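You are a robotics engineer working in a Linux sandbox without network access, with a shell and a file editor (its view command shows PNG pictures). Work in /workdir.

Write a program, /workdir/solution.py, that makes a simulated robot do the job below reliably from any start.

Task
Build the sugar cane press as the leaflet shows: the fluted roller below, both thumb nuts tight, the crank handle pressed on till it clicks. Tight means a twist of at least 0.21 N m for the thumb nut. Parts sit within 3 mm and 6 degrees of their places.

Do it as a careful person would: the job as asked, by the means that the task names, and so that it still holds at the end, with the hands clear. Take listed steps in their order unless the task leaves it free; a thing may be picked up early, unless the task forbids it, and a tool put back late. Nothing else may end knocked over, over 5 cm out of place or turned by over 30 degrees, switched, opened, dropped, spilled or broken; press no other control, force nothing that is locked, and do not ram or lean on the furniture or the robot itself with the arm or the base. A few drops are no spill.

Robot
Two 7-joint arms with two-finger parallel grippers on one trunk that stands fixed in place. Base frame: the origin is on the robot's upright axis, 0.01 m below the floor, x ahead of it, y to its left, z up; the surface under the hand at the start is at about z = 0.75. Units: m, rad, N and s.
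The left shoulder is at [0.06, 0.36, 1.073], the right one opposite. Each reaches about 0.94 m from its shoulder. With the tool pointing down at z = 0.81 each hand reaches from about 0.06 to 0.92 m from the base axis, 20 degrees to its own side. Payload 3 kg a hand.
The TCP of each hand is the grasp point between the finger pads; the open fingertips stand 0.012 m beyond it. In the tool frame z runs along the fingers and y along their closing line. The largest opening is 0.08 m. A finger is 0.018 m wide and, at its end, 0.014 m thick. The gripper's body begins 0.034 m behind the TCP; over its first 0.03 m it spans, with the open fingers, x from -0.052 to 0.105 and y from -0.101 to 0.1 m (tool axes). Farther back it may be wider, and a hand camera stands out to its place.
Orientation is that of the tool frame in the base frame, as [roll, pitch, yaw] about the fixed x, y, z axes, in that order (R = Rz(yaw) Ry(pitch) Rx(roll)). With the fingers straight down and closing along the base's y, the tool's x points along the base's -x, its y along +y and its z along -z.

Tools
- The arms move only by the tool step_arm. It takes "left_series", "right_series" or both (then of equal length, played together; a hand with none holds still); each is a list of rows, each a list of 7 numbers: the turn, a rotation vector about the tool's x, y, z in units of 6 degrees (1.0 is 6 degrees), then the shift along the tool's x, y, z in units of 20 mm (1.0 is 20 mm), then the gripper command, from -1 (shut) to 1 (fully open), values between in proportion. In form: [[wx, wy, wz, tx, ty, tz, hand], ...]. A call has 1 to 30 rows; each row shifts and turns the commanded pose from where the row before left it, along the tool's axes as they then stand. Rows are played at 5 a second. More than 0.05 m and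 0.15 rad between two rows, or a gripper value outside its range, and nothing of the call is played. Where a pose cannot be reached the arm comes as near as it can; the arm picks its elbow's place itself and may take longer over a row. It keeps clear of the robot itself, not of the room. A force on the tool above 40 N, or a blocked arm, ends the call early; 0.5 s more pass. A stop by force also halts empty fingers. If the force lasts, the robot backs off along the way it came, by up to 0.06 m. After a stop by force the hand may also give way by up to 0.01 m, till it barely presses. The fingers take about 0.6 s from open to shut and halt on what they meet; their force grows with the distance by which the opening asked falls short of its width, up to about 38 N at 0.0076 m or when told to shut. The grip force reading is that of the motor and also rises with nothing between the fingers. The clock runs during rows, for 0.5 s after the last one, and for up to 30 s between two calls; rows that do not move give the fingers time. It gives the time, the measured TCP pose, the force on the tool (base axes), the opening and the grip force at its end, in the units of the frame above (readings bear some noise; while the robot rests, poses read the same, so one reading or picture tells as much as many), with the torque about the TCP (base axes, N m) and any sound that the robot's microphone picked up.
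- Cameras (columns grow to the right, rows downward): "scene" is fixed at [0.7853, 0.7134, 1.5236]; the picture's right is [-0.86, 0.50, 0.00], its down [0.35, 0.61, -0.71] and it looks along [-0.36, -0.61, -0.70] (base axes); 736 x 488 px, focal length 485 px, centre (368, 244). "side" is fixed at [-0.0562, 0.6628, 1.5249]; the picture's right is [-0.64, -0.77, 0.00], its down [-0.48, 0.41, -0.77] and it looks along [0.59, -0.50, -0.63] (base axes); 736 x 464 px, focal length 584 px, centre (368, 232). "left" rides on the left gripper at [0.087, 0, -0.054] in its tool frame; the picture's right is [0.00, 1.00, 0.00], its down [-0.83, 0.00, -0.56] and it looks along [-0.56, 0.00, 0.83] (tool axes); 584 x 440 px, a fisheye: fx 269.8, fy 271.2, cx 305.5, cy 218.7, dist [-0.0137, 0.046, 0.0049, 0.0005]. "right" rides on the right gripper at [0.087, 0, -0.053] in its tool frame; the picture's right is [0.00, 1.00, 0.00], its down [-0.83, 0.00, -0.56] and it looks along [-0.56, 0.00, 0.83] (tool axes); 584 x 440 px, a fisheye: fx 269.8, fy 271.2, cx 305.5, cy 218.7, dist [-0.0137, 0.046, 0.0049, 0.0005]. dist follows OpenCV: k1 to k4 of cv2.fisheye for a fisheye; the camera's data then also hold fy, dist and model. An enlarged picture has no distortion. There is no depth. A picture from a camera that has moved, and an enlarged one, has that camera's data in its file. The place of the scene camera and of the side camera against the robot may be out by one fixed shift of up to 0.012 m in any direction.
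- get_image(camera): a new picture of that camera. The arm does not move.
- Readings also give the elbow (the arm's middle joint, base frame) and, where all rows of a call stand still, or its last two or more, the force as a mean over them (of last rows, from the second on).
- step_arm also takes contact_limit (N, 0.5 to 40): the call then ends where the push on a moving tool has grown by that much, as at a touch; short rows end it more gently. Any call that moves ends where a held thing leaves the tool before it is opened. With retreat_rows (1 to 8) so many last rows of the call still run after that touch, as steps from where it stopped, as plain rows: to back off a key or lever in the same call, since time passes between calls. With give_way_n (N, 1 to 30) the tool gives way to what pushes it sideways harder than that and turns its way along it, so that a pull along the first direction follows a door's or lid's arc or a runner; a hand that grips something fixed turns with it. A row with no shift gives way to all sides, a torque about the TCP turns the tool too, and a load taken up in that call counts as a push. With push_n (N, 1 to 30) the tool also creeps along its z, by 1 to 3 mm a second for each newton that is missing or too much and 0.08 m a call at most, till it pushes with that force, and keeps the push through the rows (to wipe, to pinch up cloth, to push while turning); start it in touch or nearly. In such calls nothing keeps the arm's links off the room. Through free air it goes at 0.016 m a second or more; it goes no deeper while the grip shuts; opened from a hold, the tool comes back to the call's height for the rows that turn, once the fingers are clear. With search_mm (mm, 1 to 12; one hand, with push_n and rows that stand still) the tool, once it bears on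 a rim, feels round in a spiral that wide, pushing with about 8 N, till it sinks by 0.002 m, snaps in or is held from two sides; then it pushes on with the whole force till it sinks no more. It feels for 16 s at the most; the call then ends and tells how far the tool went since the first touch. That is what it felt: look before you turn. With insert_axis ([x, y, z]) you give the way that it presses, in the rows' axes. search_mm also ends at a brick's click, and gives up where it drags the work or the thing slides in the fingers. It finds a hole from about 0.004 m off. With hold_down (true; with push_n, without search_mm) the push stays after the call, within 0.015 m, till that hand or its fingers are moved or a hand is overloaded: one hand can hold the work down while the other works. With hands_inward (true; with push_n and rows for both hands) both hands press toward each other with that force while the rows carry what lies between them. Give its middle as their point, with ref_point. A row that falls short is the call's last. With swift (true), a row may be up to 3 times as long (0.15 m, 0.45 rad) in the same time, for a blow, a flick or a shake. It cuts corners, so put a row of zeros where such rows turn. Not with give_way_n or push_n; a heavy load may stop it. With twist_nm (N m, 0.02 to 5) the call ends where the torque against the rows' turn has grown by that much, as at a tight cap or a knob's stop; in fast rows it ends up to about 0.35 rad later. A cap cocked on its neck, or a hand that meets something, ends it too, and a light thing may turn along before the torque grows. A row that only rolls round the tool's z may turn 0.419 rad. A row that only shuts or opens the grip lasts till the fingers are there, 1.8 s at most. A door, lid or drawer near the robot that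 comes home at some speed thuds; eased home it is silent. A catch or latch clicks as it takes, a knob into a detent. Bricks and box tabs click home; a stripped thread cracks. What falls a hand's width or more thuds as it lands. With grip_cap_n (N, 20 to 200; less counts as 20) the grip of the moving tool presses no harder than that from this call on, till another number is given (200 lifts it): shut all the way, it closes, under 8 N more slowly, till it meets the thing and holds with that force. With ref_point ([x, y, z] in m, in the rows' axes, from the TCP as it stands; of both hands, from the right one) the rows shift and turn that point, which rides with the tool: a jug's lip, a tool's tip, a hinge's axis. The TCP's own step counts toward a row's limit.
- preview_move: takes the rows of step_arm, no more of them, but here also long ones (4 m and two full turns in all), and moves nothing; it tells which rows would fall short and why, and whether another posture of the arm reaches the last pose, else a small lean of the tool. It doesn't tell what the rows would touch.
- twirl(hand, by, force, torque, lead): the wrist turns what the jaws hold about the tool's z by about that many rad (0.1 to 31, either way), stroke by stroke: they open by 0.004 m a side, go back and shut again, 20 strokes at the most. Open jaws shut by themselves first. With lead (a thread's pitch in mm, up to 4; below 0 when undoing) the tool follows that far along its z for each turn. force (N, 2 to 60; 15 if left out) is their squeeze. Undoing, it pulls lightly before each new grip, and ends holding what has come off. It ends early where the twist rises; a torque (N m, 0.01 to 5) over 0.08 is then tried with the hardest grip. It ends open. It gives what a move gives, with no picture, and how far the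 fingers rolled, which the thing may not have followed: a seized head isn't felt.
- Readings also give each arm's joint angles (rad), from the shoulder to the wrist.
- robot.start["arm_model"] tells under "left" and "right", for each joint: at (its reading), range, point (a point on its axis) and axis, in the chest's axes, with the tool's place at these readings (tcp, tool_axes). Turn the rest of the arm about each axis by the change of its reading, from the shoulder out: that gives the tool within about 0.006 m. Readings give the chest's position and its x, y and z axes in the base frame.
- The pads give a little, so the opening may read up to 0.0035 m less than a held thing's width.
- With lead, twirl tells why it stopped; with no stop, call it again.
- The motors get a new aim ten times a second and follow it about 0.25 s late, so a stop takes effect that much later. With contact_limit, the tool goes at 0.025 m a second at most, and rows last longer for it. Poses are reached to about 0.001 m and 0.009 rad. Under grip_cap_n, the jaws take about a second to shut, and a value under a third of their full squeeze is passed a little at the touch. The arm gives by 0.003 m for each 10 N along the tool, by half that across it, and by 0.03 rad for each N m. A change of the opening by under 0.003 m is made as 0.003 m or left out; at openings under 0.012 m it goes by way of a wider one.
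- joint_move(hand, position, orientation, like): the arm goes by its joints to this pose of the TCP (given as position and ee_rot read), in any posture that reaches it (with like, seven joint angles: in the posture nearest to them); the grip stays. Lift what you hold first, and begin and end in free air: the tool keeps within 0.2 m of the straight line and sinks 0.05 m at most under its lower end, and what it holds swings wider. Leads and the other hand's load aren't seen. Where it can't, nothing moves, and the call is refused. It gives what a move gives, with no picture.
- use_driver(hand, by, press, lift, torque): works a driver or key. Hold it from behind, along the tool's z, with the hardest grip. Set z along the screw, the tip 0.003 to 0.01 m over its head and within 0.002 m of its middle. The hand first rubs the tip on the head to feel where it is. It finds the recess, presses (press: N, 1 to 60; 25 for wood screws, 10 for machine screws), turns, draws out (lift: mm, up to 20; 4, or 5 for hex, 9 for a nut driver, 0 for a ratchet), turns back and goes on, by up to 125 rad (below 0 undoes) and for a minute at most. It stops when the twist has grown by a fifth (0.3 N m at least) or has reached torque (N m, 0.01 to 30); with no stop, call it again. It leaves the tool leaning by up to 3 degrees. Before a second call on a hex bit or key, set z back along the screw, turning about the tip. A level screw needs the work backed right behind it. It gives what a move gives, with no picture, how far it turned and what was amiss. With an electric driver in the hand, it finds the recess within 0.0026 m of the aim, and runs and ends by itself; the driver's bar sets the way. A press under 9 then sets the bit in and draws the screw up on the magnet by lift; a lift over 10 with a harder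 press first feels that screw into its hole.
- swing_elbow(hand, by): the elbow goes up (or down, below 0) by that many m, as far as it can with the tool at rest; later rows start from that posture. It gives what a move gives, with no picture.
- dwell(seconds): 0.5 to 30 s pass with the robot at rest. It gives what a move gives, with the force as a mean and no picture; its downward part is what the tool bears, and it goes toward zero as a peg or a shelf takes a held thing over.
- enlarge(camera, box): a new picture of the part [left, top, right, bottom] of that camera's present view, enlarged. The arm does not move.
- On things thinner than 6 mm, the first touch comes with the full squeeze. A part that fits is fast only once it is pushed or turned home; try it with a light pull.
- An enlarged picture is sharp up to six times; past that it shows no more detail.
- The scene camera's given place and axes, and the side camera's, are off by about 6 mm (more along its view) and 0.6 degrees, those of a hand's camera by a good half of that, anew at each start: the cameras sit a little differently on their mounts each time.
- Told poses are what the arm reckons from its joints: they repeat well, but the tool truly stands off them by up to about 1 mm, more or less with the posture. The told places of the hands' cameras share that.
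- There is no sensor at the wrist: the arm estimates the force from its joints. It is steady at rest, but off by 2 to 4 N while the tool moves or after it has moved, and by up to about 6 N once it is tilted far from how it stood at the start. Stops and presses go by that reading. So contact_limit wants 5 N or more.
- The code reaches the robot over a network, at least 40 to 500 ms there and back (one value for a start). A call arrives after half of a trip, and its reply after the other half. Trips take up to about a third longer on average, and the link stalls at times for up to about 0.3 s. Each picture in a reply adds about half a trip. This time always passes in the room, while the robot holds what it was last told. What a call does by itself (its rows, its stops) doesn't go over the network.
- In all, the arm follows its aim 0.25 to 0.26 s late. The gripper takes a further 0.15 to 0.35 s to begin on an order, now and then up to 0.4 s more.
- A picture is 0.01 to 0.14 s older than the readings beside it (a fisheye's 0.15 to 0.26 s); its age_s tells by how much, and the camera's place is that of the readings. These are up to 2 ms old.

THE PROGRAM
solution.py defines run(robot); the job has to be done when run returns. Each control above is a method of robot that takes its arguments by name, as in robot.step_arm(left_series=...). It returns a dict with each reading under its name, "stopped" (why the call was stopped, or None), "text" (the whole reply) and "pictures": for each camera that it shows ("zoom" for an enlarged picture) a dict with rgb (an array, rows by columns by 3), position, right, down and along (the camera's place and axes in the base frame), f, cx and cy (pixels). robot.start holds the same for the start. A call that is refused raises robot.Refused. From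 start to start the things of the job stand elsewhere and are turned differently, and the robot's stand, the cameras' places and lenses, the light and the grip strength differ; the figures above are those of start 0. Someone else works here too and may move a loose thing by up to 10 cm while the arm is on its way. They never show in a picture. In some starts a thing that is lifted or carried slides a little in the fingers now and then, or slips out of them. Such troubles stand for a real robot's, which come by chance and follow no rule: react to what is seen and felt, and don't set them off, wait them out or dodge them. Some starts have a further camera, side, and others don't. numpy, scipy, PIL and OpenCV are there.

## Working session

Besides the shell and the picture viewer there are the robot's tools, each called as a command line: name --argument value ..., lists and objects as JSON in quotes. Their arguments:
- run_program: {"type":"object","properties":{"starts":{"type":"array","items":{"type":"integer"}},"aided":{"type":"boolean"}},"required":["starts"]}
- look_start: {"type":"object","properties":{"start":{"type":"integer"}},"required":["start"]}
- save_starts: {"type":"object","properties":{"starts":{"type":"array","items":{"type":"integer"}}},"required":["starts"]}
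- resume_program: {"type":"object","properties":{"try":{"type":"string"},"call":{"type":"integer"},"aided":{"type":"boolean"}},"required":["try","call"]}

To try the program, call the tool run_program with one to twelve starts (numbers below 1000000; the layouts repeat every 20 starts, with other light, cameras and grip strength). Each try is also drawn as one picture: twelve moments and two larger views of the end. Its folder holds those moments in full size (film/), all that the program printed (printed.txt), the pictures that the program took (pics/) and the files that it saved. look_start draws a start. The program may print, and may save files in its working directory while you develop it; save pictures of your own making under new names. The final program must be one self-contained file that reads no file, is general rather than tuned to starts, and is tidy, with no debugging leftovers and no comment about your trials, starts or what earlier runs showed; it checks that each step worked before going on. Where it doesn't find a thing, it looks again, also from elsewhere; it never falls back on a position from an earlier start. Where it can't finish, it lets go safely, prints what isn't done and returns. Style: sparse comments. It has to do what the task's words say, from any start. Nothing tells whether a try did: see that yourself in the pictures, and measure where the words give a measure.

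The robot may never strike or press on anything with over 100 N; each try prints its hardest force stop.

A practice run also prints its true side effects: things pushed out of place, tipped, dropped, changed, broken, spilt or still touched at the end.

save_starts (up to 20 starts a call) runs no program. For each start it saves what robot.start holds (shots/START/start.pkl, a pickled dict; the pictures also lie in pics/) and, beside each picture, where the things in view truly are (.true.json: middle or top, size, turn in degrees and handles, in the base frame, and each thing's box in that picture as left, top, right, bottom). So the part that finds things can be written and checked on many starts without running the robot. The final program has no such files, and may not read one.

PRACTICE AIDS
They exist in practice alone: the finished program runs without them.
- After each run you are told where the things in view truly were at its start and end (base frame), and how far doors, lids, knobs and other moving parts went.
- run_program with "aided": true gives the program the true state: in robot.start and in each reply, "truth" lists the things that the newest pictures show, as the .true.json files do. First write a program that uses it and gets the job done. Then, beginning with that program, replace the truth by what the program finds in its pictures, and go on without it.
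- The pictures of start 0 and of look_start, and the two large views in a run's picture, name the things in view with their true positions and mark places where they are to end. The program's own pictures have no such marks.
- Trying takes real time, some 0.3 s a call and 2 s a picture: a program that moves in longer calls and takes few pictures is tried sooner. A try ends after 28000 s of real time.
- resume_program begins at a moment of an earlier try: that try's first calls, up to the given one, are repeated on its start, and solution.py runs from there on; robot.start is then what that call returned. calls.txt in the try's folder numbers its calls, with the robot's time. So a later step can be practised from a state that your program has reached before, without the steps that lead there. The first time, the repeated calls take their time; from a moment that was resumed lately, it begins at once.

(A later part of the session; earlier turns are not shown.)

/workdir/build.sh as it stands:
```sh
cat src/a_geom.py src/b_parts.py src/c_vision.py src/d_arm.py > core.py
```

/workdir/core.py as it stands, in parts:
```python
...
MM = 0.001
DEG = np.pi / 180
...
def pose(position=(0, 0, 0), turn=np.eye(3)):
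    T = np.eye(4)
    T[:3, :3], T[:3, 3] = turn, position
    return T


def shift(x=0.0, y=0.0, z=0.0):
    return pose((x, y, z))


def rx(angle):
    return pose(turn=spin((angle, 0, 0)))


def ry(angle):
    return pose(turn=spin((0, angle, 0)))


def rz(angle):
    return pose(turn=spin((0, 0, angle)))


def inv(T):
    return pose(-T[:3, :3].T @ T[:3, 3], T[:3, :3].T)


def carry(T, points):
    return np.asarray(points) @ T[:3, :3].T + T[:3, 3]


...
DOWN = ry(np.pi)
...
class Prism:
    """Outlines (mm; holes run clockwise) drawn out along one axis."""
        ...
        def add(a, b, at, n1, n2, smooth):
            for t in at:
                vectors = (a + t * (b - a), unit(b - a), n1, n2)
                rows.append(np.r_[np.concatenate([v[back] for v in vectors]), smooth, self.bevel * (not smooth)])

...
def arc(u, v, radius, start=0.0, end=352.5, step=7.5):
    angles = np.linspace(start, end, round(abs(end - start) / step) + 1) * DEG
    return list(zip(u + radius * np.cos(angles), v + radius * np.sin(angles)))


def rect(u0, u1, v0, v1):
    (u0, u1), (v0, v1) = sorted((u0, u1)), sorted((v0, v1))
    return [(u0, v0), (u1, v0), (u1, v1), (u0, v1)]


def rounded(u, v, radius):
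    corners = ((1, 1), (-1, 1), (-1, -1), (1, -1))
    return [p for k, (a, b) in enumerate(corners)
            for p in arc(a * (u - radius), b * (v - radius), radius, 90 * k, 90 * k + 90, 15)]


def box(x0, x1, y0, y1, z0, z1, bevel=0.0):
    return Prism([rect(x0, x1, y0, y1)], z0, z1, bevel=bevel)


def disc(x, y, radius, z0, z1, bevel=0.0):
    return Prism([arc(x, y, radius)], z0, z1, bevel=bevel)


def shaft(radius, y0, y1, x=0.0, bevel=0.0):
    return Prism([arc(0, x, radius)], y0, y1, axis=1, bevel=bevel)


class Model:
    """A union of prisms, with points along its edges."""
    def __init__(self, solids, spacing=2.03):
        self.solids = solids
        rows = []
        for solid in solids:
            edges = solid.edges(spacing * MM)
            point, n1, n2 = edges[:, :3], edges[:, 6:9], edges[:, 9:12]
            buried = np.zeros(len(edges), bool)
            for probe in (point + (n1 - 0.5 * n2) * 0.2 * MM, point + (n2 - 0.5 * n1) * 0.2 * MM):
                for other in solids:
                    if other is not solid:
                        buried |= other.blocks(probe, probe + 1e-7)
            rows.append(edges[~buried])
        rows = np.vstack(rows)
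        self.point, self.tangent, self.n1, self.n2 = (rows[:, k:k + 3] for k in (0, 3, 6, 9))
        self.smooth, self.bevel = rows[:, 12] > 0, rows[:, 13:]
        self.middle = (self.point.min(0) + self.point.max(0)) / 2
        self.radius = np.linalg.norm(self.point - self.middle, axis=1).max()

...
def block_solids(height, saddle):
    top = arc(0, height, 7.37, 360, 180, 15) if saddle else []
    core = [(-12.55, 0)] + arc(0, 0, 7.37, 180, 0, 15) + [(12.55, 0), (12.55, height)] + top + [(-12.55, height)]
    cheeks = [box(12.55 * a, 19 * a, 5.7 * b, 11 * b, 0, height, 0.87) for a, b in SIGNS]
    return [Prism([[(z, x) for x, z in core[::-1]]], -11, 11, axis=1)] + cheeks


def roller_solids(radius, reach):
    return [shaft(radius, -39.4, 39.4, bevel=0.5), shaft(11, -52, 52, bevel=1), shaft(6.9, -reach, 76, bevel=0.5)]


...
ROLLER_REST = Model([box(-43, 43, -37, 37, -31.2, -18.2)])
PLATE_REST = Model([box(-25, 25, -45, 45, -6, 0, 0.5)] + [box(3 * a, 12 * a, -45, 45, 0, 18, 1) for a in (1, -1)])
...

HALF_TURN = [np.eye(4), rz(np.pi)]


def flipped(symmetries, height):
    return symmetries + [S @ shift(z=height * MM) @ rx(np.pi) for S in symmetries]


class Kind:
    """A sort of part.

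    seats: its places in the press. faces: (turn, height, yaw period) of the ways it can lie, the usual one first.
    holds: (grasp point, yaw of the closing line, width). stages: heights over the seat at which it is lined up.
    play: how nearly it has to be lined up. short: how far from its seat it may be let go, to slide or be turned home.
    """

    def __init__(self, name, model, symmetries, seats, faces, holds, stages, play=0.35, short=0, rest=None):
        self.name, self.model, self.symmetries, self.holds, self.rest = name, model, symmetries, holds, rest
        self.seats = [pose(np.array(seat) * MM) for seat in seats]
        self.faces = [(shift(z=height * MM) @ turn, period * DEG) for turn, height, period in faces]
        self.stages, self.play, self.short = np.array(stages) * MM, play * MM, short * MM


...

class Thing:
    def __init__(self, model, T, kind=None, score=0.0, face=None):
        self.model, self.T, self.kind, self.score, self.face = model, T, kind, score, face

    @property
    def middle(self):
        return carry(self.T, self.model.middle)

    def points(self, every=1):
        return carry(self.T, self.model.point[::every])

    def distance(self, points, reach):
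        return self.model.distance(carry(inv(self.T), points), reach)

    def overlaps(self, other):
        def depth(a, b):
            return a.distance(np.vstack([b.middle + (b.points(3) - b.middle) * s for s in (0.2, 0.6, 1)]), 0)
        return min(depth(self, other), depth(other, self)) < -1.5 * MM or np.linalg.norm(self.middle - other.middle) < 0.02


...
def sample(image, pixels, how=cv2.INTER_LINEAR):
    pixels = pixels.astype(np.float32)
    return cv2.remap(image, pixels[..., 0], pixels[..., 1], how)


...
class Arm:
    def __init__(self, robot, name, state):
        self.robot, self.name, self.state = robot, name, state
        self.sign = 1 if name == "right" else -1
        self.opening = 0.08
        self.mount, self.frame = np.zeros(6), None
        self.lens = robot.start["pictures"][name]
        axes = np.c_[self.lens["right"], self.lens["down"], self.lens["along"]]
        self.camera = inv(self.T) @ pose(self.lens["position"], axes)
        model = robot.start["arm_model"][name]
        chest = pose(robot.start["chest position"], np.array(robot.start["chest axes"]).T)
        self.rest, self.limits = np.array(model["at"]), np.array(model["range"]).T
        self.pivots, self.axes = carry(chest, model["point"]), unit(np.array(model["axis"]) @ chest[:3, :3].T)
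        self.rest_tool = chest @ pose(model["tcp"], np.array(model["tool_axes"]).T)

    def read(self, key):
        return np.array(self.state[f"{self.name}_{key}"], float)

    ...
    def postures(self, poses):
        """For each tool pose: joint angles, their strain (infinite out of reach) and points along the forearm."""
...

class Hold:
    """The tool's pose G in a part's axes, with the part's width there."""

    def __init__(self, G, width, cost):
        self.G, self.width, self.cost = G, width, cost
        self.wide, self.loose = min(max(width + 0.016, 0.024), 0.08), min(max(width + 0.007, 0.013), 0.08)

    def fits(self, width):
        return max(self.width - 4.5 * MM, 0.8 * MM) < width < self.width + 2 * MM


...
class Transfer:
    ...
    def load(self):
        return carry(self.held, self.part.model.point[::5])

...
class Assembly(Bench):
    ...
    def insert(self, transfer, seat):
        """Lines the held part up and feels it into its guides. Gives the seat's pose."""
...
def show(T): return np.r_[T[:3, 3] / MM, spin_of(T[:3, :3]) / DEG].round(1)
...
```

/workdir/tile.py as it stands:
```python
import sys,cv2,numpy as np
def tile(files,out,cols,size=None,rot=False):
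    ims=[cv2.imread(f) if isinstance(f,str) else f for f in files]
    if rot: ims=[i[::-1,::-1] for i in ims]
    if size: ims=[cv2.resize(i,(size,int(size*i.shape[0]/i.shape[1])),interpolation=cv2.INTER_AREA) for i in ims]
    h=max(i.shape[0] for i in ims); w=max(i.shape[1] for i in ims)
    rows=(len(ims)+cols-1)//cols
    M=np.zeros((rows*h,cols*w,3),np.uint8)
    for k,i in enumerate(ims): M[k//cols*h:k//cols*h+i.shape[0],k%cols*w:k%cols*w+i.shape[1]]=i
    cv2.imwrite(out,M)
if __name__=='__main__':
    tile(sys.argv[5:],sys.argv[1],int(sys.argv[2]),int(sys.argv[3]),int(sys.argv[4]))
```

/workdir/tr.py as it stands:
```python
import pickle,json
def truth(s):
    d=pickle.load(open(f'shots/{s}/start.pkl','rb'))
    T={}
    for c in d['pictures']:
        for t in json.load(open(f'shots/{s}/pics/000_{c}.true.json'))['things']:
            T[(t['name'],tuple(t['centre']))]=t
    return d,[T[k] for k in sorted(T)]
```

View /workdir/runs/019_start8/film.png

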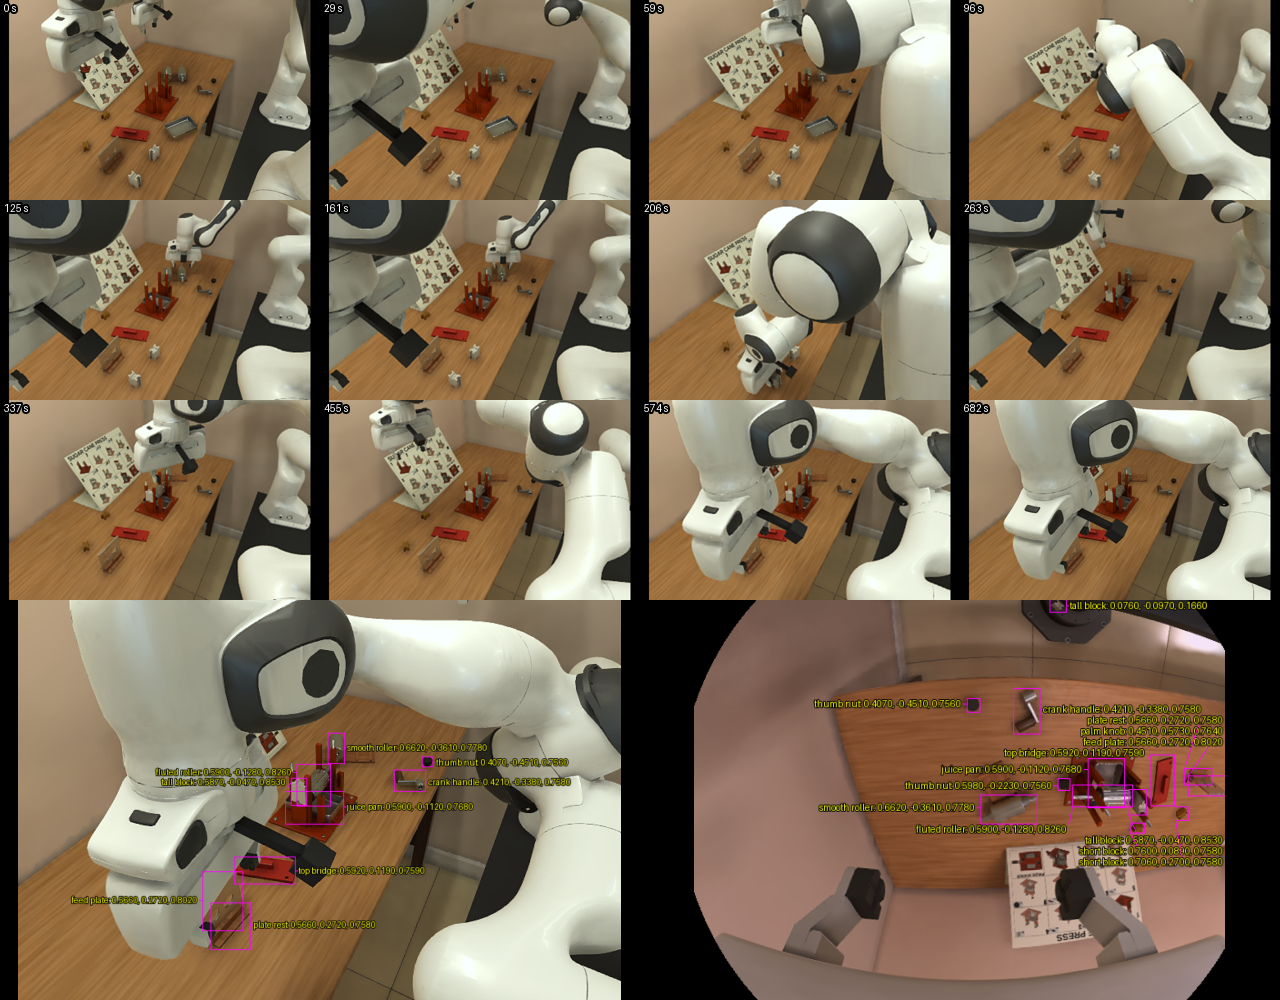

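```bash
cd /workdir && sed -n '/STEP 1 /,/STEP 2/p' runs/019_start8/log.txt | grep -v "found [^f]" | cut -c1-190; sed -n '78,86p;146,151p' runs/019_start8/calls.txt; for s in 5 10; do sed -n '/found juice/p;/STEP 0/,/STEP 1/p' runs/019_start$s/log.txt | grep -v "found [^j]" | uniq | cut -c1-150 | head -14; done; ls runs/019_start8 runs/019_start8/film | head -60 | tr '\n' ' '
```

```text
  74 STEP 1 fluted roller 112.0 106
  74   plan right 0 0 22 cost 0.28 rooms 8.0 6.8 slide 0 [ 0.    0.    0.   92.49]
  78   sighted 0.63 [-0.2   0.98  0.58 -0.06 -0.03 -0.04]
  79 ELBOW right [0.2262, -0.5257, 1.3]
  80   sighted 0.62 [ 0.5  -0.41  0.07  0.    0.    0.12]
  83   gripped [ 0.08  0.29 -0.56  0.06 -0.33  0.23] width 47.1 40.3
  84 STOP step_arm stopped in row 5 (right hand): the held thing left the tool; the commanded pose is now the measured one
  84 SETBACK the right hand didn't arrive (stopped in row 5 (right hand): the held thing left the tool; the commanded pose is now the measured one)
  91   found feed plate 0 [565.3 272.  753.6   0.    0.3  -0.8] 0.83 1
  91   found fluted roller 0 [ 590.7 -404.9  777.7    0.1    0.    27.2] 0.68 1
  91   plan right 0 0 22 cost 0.31 rooms 7.6 6.8 slide 0 [ 0.    0.    0.   92.49]
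  94   sighted 0.64 [-0.14  0.63  1.09 -0.04 -0.02  0.05]
  96   sighted 0.55 [-0.02 -0.54 -0.3   0.04  0.02  0.21]
  99   gripped [-0.    0.1   0.06  0.2  -0.12  0.06] width 47.3 39.9
 102   in hand 0.84 [ 0.27  0.38 -1.1  -0.01  0.29 -0.13]  0.78 [-0.44 -0.14 -0.05  0.02  0.88  0.24]
 102   frame 0.85 [-0.01  0.34  0.72  0.05 -0.   -0.05]
 106   in hand 0.84 [ 0.42 -0.54  0.03  0.01 -0.03  0.01]  0.63 [-1.35  0.16  1.64 -0.01 -0.56 -0.21]
 106   frame 0.86 [ 0.35 -0.13  0.71  0.01  0.02 -0.05]
 109   settled [-0.5  0.1 17.5 -0.2  0.3  0. ] [ 0.7 -0.1 -6.4]
 110   lowered [ 0.1  0.2  0.9 -0.2  0.3 -0.1] [ 1.8 -0.9 -6.4] wanted 0
 114   seated 0.68 [ 0.2  0.7  0.  -0.1 -0.  -0.3] high 0.68 [ 0.   0.2  1.5 -0.5 -0.  -0. ]
 114 STEP 2 tall block 188.6 173
78 123.3 s enlarge
79 125.5 s step_arm
80 125.6 s enlarge
81 127.2 s step_arm
82 129.9 s step_arm
83 131.5 s step_arm
84 133.2 s step_arm
85 135.0 s step_arm
86 135.2 s preview_move
146 253.4 s step_arm
147 255.0 s step_arm
148 259.4 s step_arm
149 259.6 s preview_move
150 262.8 s step_arm
151 262.9 s enlarge
  53   found juice pan 0 [477.4 405.1 745.1  -0.    0.  122.8] 0.94 1
  53   found juice pan 0 [ 758.8 -314.9  744.9   -0.     0.    86.4] 0.61 0
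  53   found juice pan 0 [ 734.3 -335.1  744.6    0.     0.   175.6] 0.52 0
  53 STEP 0 juice pan 85.2 86
  53   plan left 0 0 12 cost 0.52 rooms 8.0 3.5 slide 0 [  6.99  -0.37   0.   -93.05]
  56   sighted 0.93 [-0.27  0.55 -0.5  -0.13  0.07  0.13]
  58   sighted 0.02 [ 9.32  9.65 -0.   -0.    0.   -7.44]
  58 SETBACK the juice pan isn't where it was seen
  65   found juice pan 0 [417.7 423.1 744.1  -0.1  -0.1 123.7] 0.98 1
  65   plan left 0 0 12 cost 0.72 rooms 8.0 3.5 slide 0 [  6.99  -0.37   0.   -93.05]
  68   sighted 0.86 [ 0.35  1.53 -0.41  0.03 -0.01  0.04]
  70   sighted 0.84 [ 0.56 -0.19  0.18  0.09 -0.07  0.01]
  73   gripped [0.28 0.27 0.12 0.03 0.24 0.18] width 3.2 34.8
  77   in hand 0.92 [-1.36  0.19 -0.07 -0.   -0.63 -0.11]  0.91 [-1.38  0.18 -0.08  0.04 -0.62 -0.11]
  53   found juice pan 0 [374.1  47.9 738.1   0.1   0.1  96.5] 0.92 1
  53 STEP 0 juice pan 78.2 84
  53   plan right 1 0 110 cost 0.76 rooms 8.0 4.5 slide 0 [ 0.    0.    0.   94.49]
  57   sighted 0.89 [ 0.4   0.03 -0.14 -0.25 -0.12  0.49]
  59   sighted 0.32 [-4.29  0.85  0.16  0.02 -0.05  0.92]
  59 SETBACK the juice pan isn't where it was seen
  66   found juice pan 0 [363.1  99.  737.7  -0.   -0.   96.4] 0.95 1
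  66   plan right 1 0 110 cost 0.69 rooms 8.0 4.5 slide 0 [ 0.    0.    0.   94.49]
  69   sighted 0.86 [ 1.26 -0.25 -0.28 -0.1  -0.13  0.76]
  71   sighted 0.83 [ 0.02  0.52 -0.08 -0.09 -0.16  0.03]
  74   gripped [ 0.27 -0.28  1.12  0.22  0.03  0.01] width 3.0 45.0
  77   in hand 0.8 [-0.5   0.39 -0.78 -0.13 -0.47 -0.07] SLID 0.91 [-1.05  0.33 -0.72 -0.15 -0.4   0.15]
  77   frame 0.84 [-0.16  0.06  0.19  0.03  0.   -0.04]
  81   in hand 0.92 [ 1.25  0.49 -0.67 -0.22  0.39 -0.15]  0.92 [ 1.25  0.49 -0.67 -0.22  0.39 -0.15]
runs/019_start8: calls.txt film film.png log.txt pics printed.txt s0056_pick.jpg s0058_pick.jpg s0063_line.jpg s0064_line.jpg s0067_line.jpg s0068_line.jpg s0074_seat.jpg s0078_pick.jpg s0080_pick.jpg s0094_pick.jpg s0096_pick.jpg s0101_line.jpg s0102_line.jpg s0105_line.jpg s0106_line.jpg s0114_seat.jpg s0118_pick.jpg s0120_pick.jpg s0126_line.jpg s0127_line.jpg s0130_line.jpg s0131_line.jpg s0137_seat.jpg s0142_pick.jpg s0144_pick.jpg s0209_pick.jpg s0271_pick.jpg s0333_pick.jpg solution.py state00.pkl state01.pkl state02.pkl state03.pkl  runs/019_start8/film: 00_0s.png 01_29s.png 02_59s.png 03_96s.png 04_125s.png 05_161s.png 06_206s.png 07_263s.png 08_337s.png 09_455s.png 10_574s.png 11_682s.png 
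```

```bash
cd /workdir && for s in 4 5 6 7 9 10 11; do echo == $s; grep -E "PREVIEW|REFUSED" runs/019_start$s/log.txt | cut -c1-330 | head -3;  grep -E "twirl 0|ELBOW" runs/019_start$s/log.txt | cut -c1-70 | tr '\n' ';'; echo; done; sed -n '/STEP 8/,$p' runs/019_start10/log.txt | cut -c1-130 | head -8
```

```text
== 4

== 5
 107 ELBOW left [-0.0681, 0.5811, 1.2771];
== 6
  79 PREVIEW left hand would fall short: row 4 (row 4: the arm would meet the other arm; short by 0.015 m and 0.0 rad; another posture of the arm reaches the last pose)
 126 ELBOW left [-0.079, 0.546, 1.302]; 217 ELBOW right [-0.0431, -0.5949, 1.275]; 246 ELBOW left [-0.0592, 0.602, 1.258]; 281   twirl 0.25 13.998 6 [ 0.49  0.1  17.78] [0.43 0.52 0.14]; 282   twirl 0.25 13.998 6 [ 0.89  0.6  13.68] [ 1.49 -0.16 -0.47]; 283   twirl 0.25 9.948 7 [-1.21 -2.1  13.18] [ 0.26  1.02 -0.95]; 285   twirl 0.36 0.122 2 [-0.41  0.3  14.28] [ 1.54  0.71 -0.11]; 290 ELBOW right [0.0591, -0.6519, 1.2189]; 319   twirl 0.25 13.998 6 [ 0.9  -0.26 18.08] [0.44 0.65 0.87]; 320   twirl 0.25 13.998 6 [ 1.4   0.14 15.18] [ 0.92  1.89 -0.9 ]; 321   twirl 0.25 9.704 6 [ 1.2   0.54 12.58] [ 1.33  0.94 -0.37]; 323   twirl 0.36 0.262 2 [-0.5   0.54 15.18] [-0.35  1.5  -1.23];
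== 7
 121 ELBOW left [-0.081, 0.548, 1.3]; 269   twirl 0.25 13.998 6 [ 0.12  0.12 19.21] [-0.56 -0.08 -0.28]; 270   twirl 0.25 13.998 6 [-0.68  0.12 16.71] [-2.1  -0.37 -0.86]; 271   twirl 0.25 9.25 6 [ 0.02  1.02 15.11] [0.33 0.6  0.27]; 273   twirl 0.36 0.017 2 [-0.38  0.42 14.51] [-0.84 -1.34  0.29];
== 9

== 10
 255 PREVIEW left hand would fall short: row 7 (row 7: the arm would meet the other arm; short by 0.008 m and 0.0 rad; another posture of the arm reaches the last pose)
 256 PREVIEW left hand would fall short: row 7 (row 7: the arm would meet the other arm; short by 0.008 m and 0.0 rad; another posture of the arm reaches the last pose)
 257 PREVIEW left hand would fall short: row 7 (row 7: the arm would meet the other arm; short by 0.008 m and 0.0 rad; another posture of the arm reaches the last pose)
 137 ELBOW left [-0.0801, 0.547, 1.3011]; 230 ELBOW left [-0.056, 0.6041, 1.256];
== 11

 253 STEP 8 thumb nut 469.0 443
 253   plan right 6 0 6 cost 0.44 rooms 5.8 4.0 slide 0 [  0.     0.     0.   139.49]
 253   plan left 1 0 3 cost 0.40 rooms 6.0 4.0 slide 0 [  -0.      0.      0.   -130.51]
 255 PREVIEW left hand would fall short: row 7 (row 7: the arm would meet the other arm; short by 0.008 m and 0.0 rad; another pos
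 255   plan left 4 0 6 cost 0.40 rooms 6.0 4.0 slide 0 [   0.      0.      0.   -220.51]
 256 PREVIEW left hand would fall short: row 7 (row 7: the arm would meet the other arm; short by 0.008 m and 0.0 rad; another pos
 256   plan left 7 0 2 cost 0.40 rooms 6.0 4.0 slide 0 [ 0.   -0.    0.   49.49]
 257 PREVIEW left hand would fall short: row 7 (row 7: the arm would meet the other arm; short by 0.008 m and 0.0 rad; another pos
```

```bash
cd /workdir && python3 tile.py /tmp/a.png 2 700 0 shots/0/pics/000_right.png shots/0/pics/000_side.png shots/6/pics/000_right.png shots/6/pics/000_scene.png; python3 -c "
import json
for s in (0,6):
  print(json.load(open(f'shots/{s}/pics/000_right.json')))" | cut -c1-600
```

```text
{'position': [0.5109, -0.1535, 1.2239], 'right': [-0.0004, 1.0, 0.0002], 'down': [0.8251, 0.0002, 0.5649], 'along': [0.5649, 0.0005, -0.8251], 'f': 269.8, 'cx': 305.5, 'cy': 218.7, 'fy': 271.2, 'dist': [-0.0137, 0.046, 0.0049, 0.0005], 'model': 'fisheye', 'age_s': 0.169}
{'position': [0.4663, -0.3285, 1.2253], 'right': [-0.0005, 1.0, -0.0005], 'down': [0.8275, 0.0007, 0.5615], 'along': [0.5615, -0.0001, -0.8275], 'f': 269.8, 'cx': 305.5, 'cy': 218.7, 'fy': 271.2, 'dist': [-0.0137, 0.046, 0.0049, 0.0005], 'model': 'fisheye', 'age_s': 0.175}
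```

View /tmp/a.png

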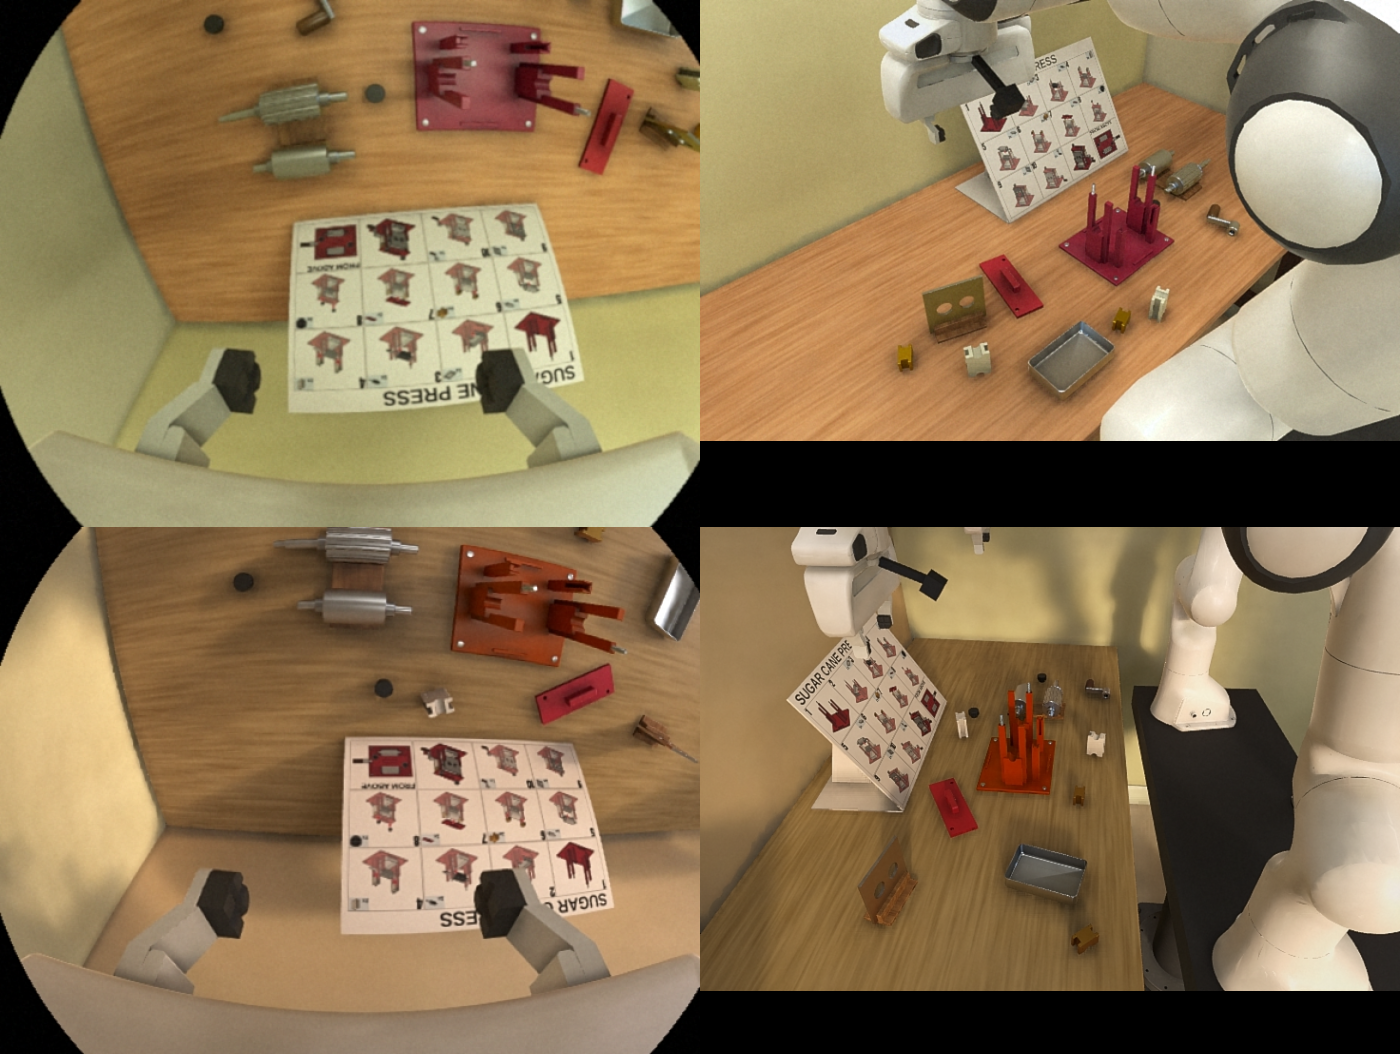

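```bash
cd /workdir && cat > /tmp/w.py <<'EOF'
import sys; sys.path.insert(0,'/workdir')
from core import *
from tr import truth
import glob
tiles=[]
for s in range(12):
    st,T=truth(s)
    f=sorted(glob.glob(f'runs/01[79]_start{s}/state00.pkl')+glob.glob(f'runs/010_start{s}/state00.pkl'))
    d=pickle.load(open(f[-1],'rb')); F=d['fixed'][0][1]
    print(s,show(F),'leaflet',show(inv(F)@d['fixed'][1][1]))
    x,y=np.meshgrid(np.arange(0.55,-0.45,-0.004),np.arange(0.75,-0.8,-0.004),indexing='ij')
    P=carry(F,np.dstack([x,y,0*x])); acc=np.zeros(x.shape+(3,),np.uint8)
    for c in ('scene','right'):
        p=st['pictures'][c]; R=np.c_[p['right'],p['down'],p['along']]; L=(P-p['position'])@R
        if p.get('model')=='fisheye':
            r=np.hypot(L[...,0],L[...,1]); a=np.arctan2(r,L[...,2]); q=L[...,:2]/r[...,None]*(a*(1+sum(k*a**(2*n+2) for n,k in enumerate(p['dist']))))[...,None]; ok=(a<1.0)&(y<-0.35)
        else: q=L[...,:2]/L[...,2:]; ok=L[...,2]>0
        im=sample(np.ascontiguousarray(p['rgb'][...,::-1]),q*p['f']+[p['cx'],p['cy']]); ok&=im.sum(-1)>0
        acc[ok]=im[ok]
    for yy in (-0.5,-0.6,0.6): cv2.line(acc,(int((0.75-yy)/0.004),0),(int((0.75-yy)/0.004),999),(0,255,0),1)
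    for xx in (-0.25,0.4): cv2.line(acc,(0,int((0.55-xx)/0.004)),(999,int((0.55-xx)/0.004)),(0,255,0),1)
    cv2.putText(acc,str(s),(5,20),0,0.7,(255,255,0),2); tiles.append(acc)
cv2.imwrite('/tmp/a.png',np.vstack([np.hstack(tiles[k:k+4]) for k in (0,4,8)]))
EOF
python3 /tmp/w.py
```

```text
0 [514.5   5.8 749.4   0.    0.    4.5] leaflet [308.  -88.    0.    0.    0.    1.6]
1 [ 521.9 -215.9  731.9    0.     0.    -5.1] leaflet [299.4  -4.1   0.    0.    0.    5.2]
2 [ 488.  -100.1  740.7    0.     0.     4.5] leaflet [323.   34.2   0.    0.    0.    1.6]
3 [ 529.7 -226.2  743.6    0.     0.    -4.3] leaflet [ 292.  -136.     0.     0.     0.    -1.2]
4 [ 491.9 -130.7  749.1    0.     0.     0.6] leaflet [305.1 -87.9   0.    0.    0.    3.2]
5 [498.3 -50.  744.7   0.    0.   -3. ] leaflet [ 260.8 -110.     0.     0.     0.     0. ]
6 [ 470.1 -103.4  744.8    0.     0.    -2.4] leaflet [318.1 -31.9   0.    0.    0.    2.8]
7 [ 522.6 -126.4  738.6    0.     0.     3.6] leaflet [277.3 110.1   0.    0.    0.    2. ]
8 [ 589.3 -111.1  747.4    0.     0.     2.5] leaflet [321.  -36.1   0.    0.    0.    1.6]
9 [ 648.9 -225.6  733.8    0.     0.     3.3] leaflet [329.   29.9   0.    0.    0.   -1.6]
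10 [568.5 -84.1 738.3   0.    0.    4.5] leaflet [240.  124.    0.    0.    0.    0.8]
11 [ 518.7 -160.8  736.2    0.     0.     4.4] leaflet [265.8   5.9   0.    0.    0.    2.4]
```

View /tmp/a.png

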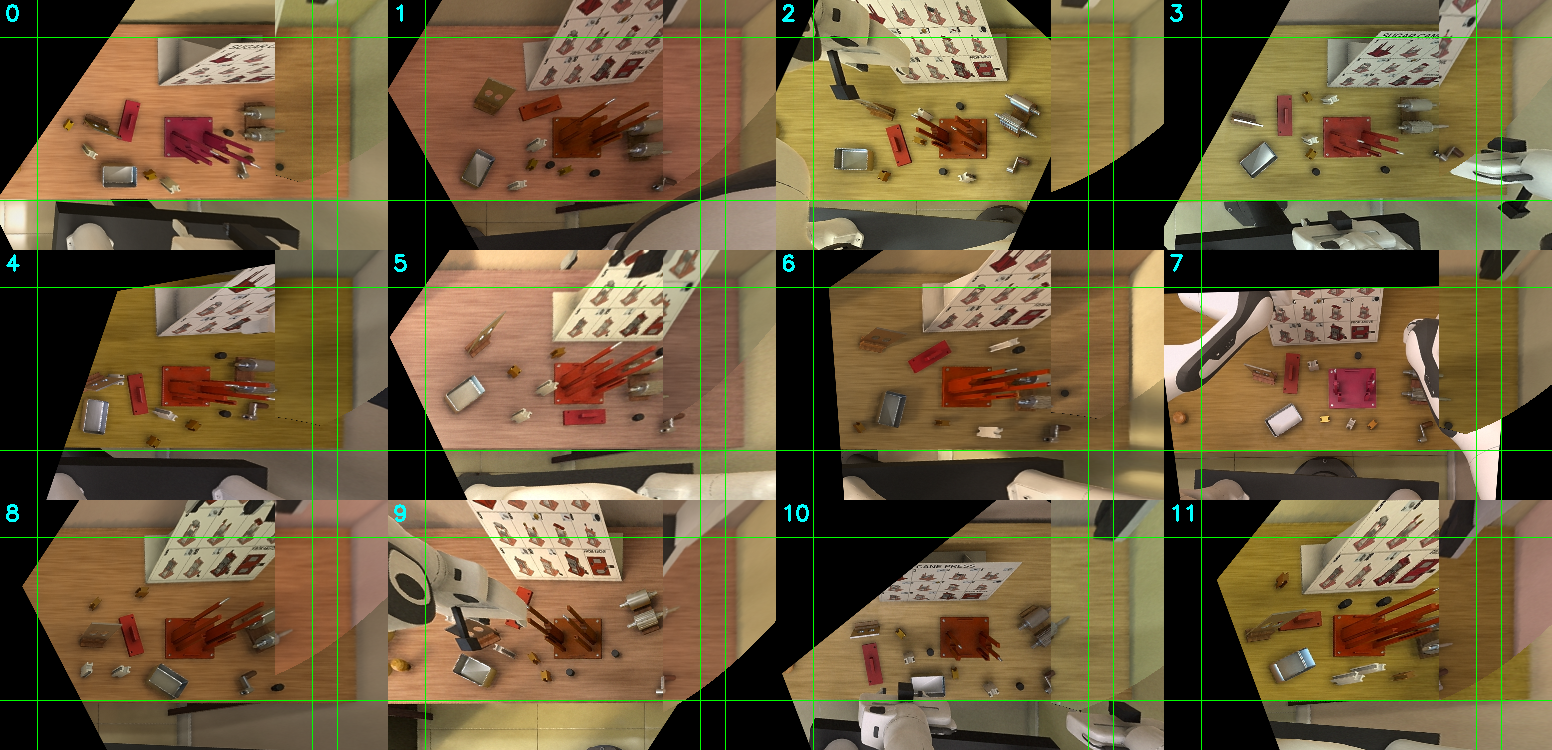

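```bash
cd /workdir && cp -r src src_v1 && python3 - <<'EOF'
s=open('src/a_geom.py').read()
s=s.replace('''        self.solids = solids
        rows = []
''','''        self.solids, self.shells = solids, []
        rows = []
''').replace('''            buried = np.zeros(len(edges), bool)
''','''            self.shells.append(point)
            buried = np.zeros(len(edges), bool)
''')
open('src/a_geom.py','w').write(s)

s=open('src/b_parts.py').read()
s=s.replace('''
HALF_TURN = ''','''SURROUNDINGS = Model([box(420, 520, -720, 900, 0, 900), box(-700, 420, -720, -620, 0, 900),
                      box(-250, 420, 630, 900, 0, 120)], 20)
BENCH_TOP = np.array([(-0.25, -0.62), (0.42, 0.63)])

HALF_TURN = ''',1)
a=s.index('class Kind:'); b=s.index('class Thing:')
s=s[:a]+'''TILTS = (0, 7, -7, 14, -14, 22, -22, 30, -30, 38, -38)
ALL_ROUND = range(0, 360, 18)


class Hold:
    """The tool's pose G in a part's axes, the part's width there, and the openings to take it and to let it go."""

    def __init__(self, G, width, cost):
        self.G, self.width, self.cost = G, width, cost
        self.wide, self.loose = min(max(width + 0.016, 0.024), 0.08), min(max(width + 0.007, 0.013), 0.08)

    def fits(self, width):
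        return max(self.width - 4.5 * MM, 0.8 * MM) < width < self.width + 2 * MM


def holds(points, across, width, tilts=TILTS):
    """Holds at the points (the best first) with the fingers closing along x or y, tilted about that line."""
    return [Hold(pose(np.multiply(point, MM)) @ rz(yaw * DEG) @ ry(tilt * DEG) @ DOWN, width * MM, 0.1 * min(k, 1))
            for k, point in enumerate(points) for yaw in {"x": (90, 270), "y": (0, 180)}[across] for tilt in tilts]


class Kind:
    """A sort of part.

    seats: its places in the press. faces: (turn, height, yaw period) of the ways it can lie, the usual one first.
    fitting, moving: the holds for putting it into its seat, and for setting it down elsewhere or on another face.
    stages: heights over the seat at which it is lined up. play: how nearly it has to be lined up.
    short: how far from its seat it may be let go, to slide or be turned home. rest: what it usually lies on.
    """

    def __init__(self, name, model, symmetries, seats, faces, fitting, moving, stages, play=0.35, short=0, rest=None):
        self.name, self.model, self.symmetries, self.rest = name, model, symmetries, rest
        self.seats = [pose(np.array(seat) * MM) for seat in seats]
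        self.faces = [(shift(z=height * MM) @ turn, period * DEG) for turn, height, period in faces]
        self.fitting, self.moving = fitting, moving
        self.stages, self.play, self.short = np.array(stages) * MM, play * MM, short * MM


UPRIGHT, ON_SIDE, ON_END, UPTURNED = np.eye(4), rx(np.pi / 2), ry(np.pi / 2), rx(np.pi)

PAN = Kind(
    "juice pan",
    Model([Prism([rounded(64.8, 40.6, 8), rounded(63.8, 39.6, 7)[::-1]], 3, 27.7),
           Prism([rounded(64.8, 40.6, 8)], 0, 3, bevel=3)]),
    HALF_TURN, seats=[(0, 0, 8)], faces=[(UPRIGHT, 0, 180)],
    fitting=[hold for x in (63.6, -63.6) for hold in holds([(x, y, 22) for y in (0, 12, -12)], "x", 3)],
    moving=holds([(0, 39.4, 22)], "y", 3) + holds([(63.6, 0, 22)], "x", 3), stages=(105, 14), play=0.6)
FLUTED = Kind(
    "fluted roller", Model(roller_solids(23.7, 96) + [shaft(4.8, -111, -96, bevel=1)], 1.53),
    [np.eye(4)], seats=[(0, 0, 79.6)], faces=[(UPRIGHT, 31.2, 360), (UPRIGHT, 23.7, 360)],
    fitting=holds([(0, y, 2) for y in (-2, -8, 6)], "x", 47.4), moving=holds([(0, -2, 2)], "x", 47.4),
    stages=(95, 18), play=0.7, rest=ROLLER_REST)
SMOOTH = Kind(
    "smooth roller", Model(roller_solids(24, 76), 1.53),
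    HALF_TURN, seats=[(0, 0, 132.6)], faces=[(UPRIGHT, 31.2, 180), (UPRIGHT, 24, 180)],
    fitting=holds([(0, y, 2) for y in (0, -7, 7)], "x", 48), moving=holds([(0, 0, 2)], "x", 48),
    stages=(42, 18), play=0.7, rest=ROLLER_REST)
TALL = Kind(
    "tall block", Model(block_solids(53, True), 1.03),
    flipped(HALF_TURN, 53), seats=[(0, 65, 80), (0, -65, 80)],
    faces=[(UPRIGHT, 0, 180), (ON_SIDE, 11, 180), (ON_END, 19, 180)],
    fitting=holds([(0, 0, 48)], "y", 22),
    moving=holds([(0, 0, 38), (8, 0, 35)], "y", 22, ALL_ROUND) + holds([(0, 0, 42)], "x", 38)
    + holds([(0, 10, 32)], "x", 38, range(-18, 127, 18)) + holds([(0, 10, 32)], "x", 38, range(-126, -18, 18)),
    stages=(106, 82), short=26)
SHORT = Kind(
    "short block", Model(block_solids(23.6, False), 1.03),
    HALF_TURN, seats=[(0, 65, 133), (0, -65, 133)],
    faces=[(UPRIGHT, 0, 180), (ON_SIDE, 11, 360), (ON_END, 19, 360), (UPTURNED, 23.6, 180)],
    fitting=holds([(0, 0, 26)], "y", 22),
    moving=holds([(0, 0, 20), (8, 0, 20), (11, 0, 4)], "y", 22, ALL_ROUND)
    + holds([(0, 0, 20), (0, 9, 20), (0, 9, 4)], "x", 38, ALL_ROUND),
    stages=(53, 29), short=16)
BRIDGE = Kind(
    "top bridge",
    Model([Prism([rect(-28, 28, -80, 80), arc(20, 65, 3.85)[::-1], arc(-20, -65, 3.85)[::-1]], 0, 8),
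           box(-7, 7, -29.8, 29.8, 8, 26, 2.5)], 1.53),
    HALF_TURN, seats=[(0, 0, 157.3)], faces=[(UPRIGHT, 0, 180)],
    fitting=holds([(0, 0, 25)], "x", 14), moving=holds([(0, 0, 25)], "x", 14) + holds([(0, 0, 25)], "y", 59.6),
    stages=(38, 27))
NUT = Kind(
    "thumb nut", Model([disc(0, 0, 13.9, 6.5, 20.2, 2), disc(0, 0, 8.9, 0, 6.5)], 1.03),
    [rz(a * DEG) for a in range(0, 360, 15)], seats=[(20, 65, 165.3), (-20, -65, 165.3)],
    faces=[(UPRIGHT, 0, 1), (UPTURNED, 20.2, 1), (ON_SIDE, 13.9, 360)],
    fitting=holds([(0, 0, 16)], "x", 27.8, (0, 14, -14, 26, -26))[:5],
    moving=holds([(0, 0, 17), (0, 4, 16), (0, -4, 16), (0, 4, 6), (0, -4, 6)], "x", 27.8, ALL_ROUND),
    stages=(30, 19), short=7)
PLATE = Kind(
    "feed plate",
    Model([Prism([rect(-52, 52, 0, 100), arc(20, 50.2, 14)[::-1], arc(-20, 50.2, 14)[::-1]], -2.5, 2.5, axis=0)], 1.03),
    flipped(HALF_TURN, 100), seats=[(-46, 0, 56)], faces=[(UPRIGHT, 6, 180), (ON_END, 2.5, 180)],
    fitting=holds([(0, 0, 100)], "x", 5), moving=[], stages=(62, 49), short=28, rest=PLATE_REST)
CRANK = Kind(
    "crank handle",
    Model([shaft(12, -26, 0, bevel=1), box(0, 58, -26, -20, -8, 8, 0.8), shaft(12, -70, -26, x=50, bevel=4)], 1.03),
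    [np.eye(4)], seats=[(0, -95, 79.6)], faces=[(UPRIGHT, 12, 360), (UPTURNED, 12, 360)],
    fitting=holds([(50, -50, 3)], "x", 24) + holds([(50, -50, -3)], "x", 24, np.add(TILTS, 180)),
    moving=holds([(50, -48, 5)], "x", 24) + holds([(50, -48, -5)], "x", 24, np.add(TILTS, 180)), stages=(31, 20))
ORDER = [PAN, FLUTED, TALL, SMOOTH, SHORT, BRIDGE, NUT, PLATE, CRANK]


'''+s[b:]
s=s.replace('''HALF_TURN = [np.eye(4), rz(np.pi)]
''','''HALF_TURN = [np.eye(4), rz(np.pi)]
TILTS = (0, 7, -7, 14, -14, 22, -22, 30, -30, 38, -38)
ALL_ROUND = range(0, 360, 18)
''').replace('''TILTS = (0, 7, -7, 14, -14, 22, -22, 30, -30, 38, -38)
ALL_ROUND = range(0, 360, 18)


class Hold''','class Hold')
open('src/b_parts.py','w').write(s)
EOF
cat > /tmp/r.py <<'EOF'
import sys; sys.path.insert(0,'/workdir')
from core import *
from tr import truth
import types
st,_=truth(6)
arm=Arm(types.SimpleNamespace(start=st),'right',dict(st)); print(arm.limits)
for r in (0.16,0.2,0.22,0.24,0.26,0.28,0.3):
    print(r,[ (round(float(min(arm.postures([shift(0.06+r,-0.36,0.76)@ry(t*DEG)@rz(y*DEG)@DOWN for y in (-90,0,90)])[1])),1)) for t in (-20,-10,0,10,20,30)])
a,s,f=arm.postures([shift(0.06+r,-0.36,0.76)@DOWN for r in (0.2,0.23,0.26,0.3)]); print(a,s)
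a,s,f=arm.postures([shift(0.06+r,-0.36,0.86)@DOWN for r in (0.2,0.23,0.26,0.3)]); print(a,s)
EOF
python3 /tmp/r.py
```

```text
[[-2.86 -1.73 -2.86  0.1  -2.86 -0.58 -3.65]
 [ 2.86  1.73  2.86  3.04  2.86  3.12  2.08]]
0.16 [inf, inf, inf, inf, inf, inf]
0.2 [inf, inf, inf, inf, inf, 0.8]
0.22 [inf, inf, inf, inf, inf, 0.5]
0.24 [inf, inf, inf, inf, 1.2, 0.2]
0.26 [inf, inf, inf, inf, 0.8, 0.1]
0.28 [inf, inf, inf, 1.7, 0.4, 0.0]
0.3 [inf, inf, 2.6, 1.3, 0.2, 0.0]
[[ 0.   -0.03 -0.    2.98 -0.   -0.15  0.  ]
 [-0.    0.17  0.    2.98 -0.   -0.2   0.  ]
 [-0.    0.23  0.    2.98  0.   -0.16  0.  ]
 [-0.    0.26  0.    2.96  0.   -0.08 -0.  ]] [ inf  inf  inf 2.65]
[[ 0.   -1.63 -0.    2.98 -0.    1.35  0.  ]
 [ 0.   -1.12 -0.    2.98  0.    0.84  0.  ]
 [ 0.   -0.48 -0.    2.98  0.    0.43  0.  ]
 [ 0.   -0.25 -0.    2.98  0.    0.35  0.  ]] [inf inf inf inf]
```

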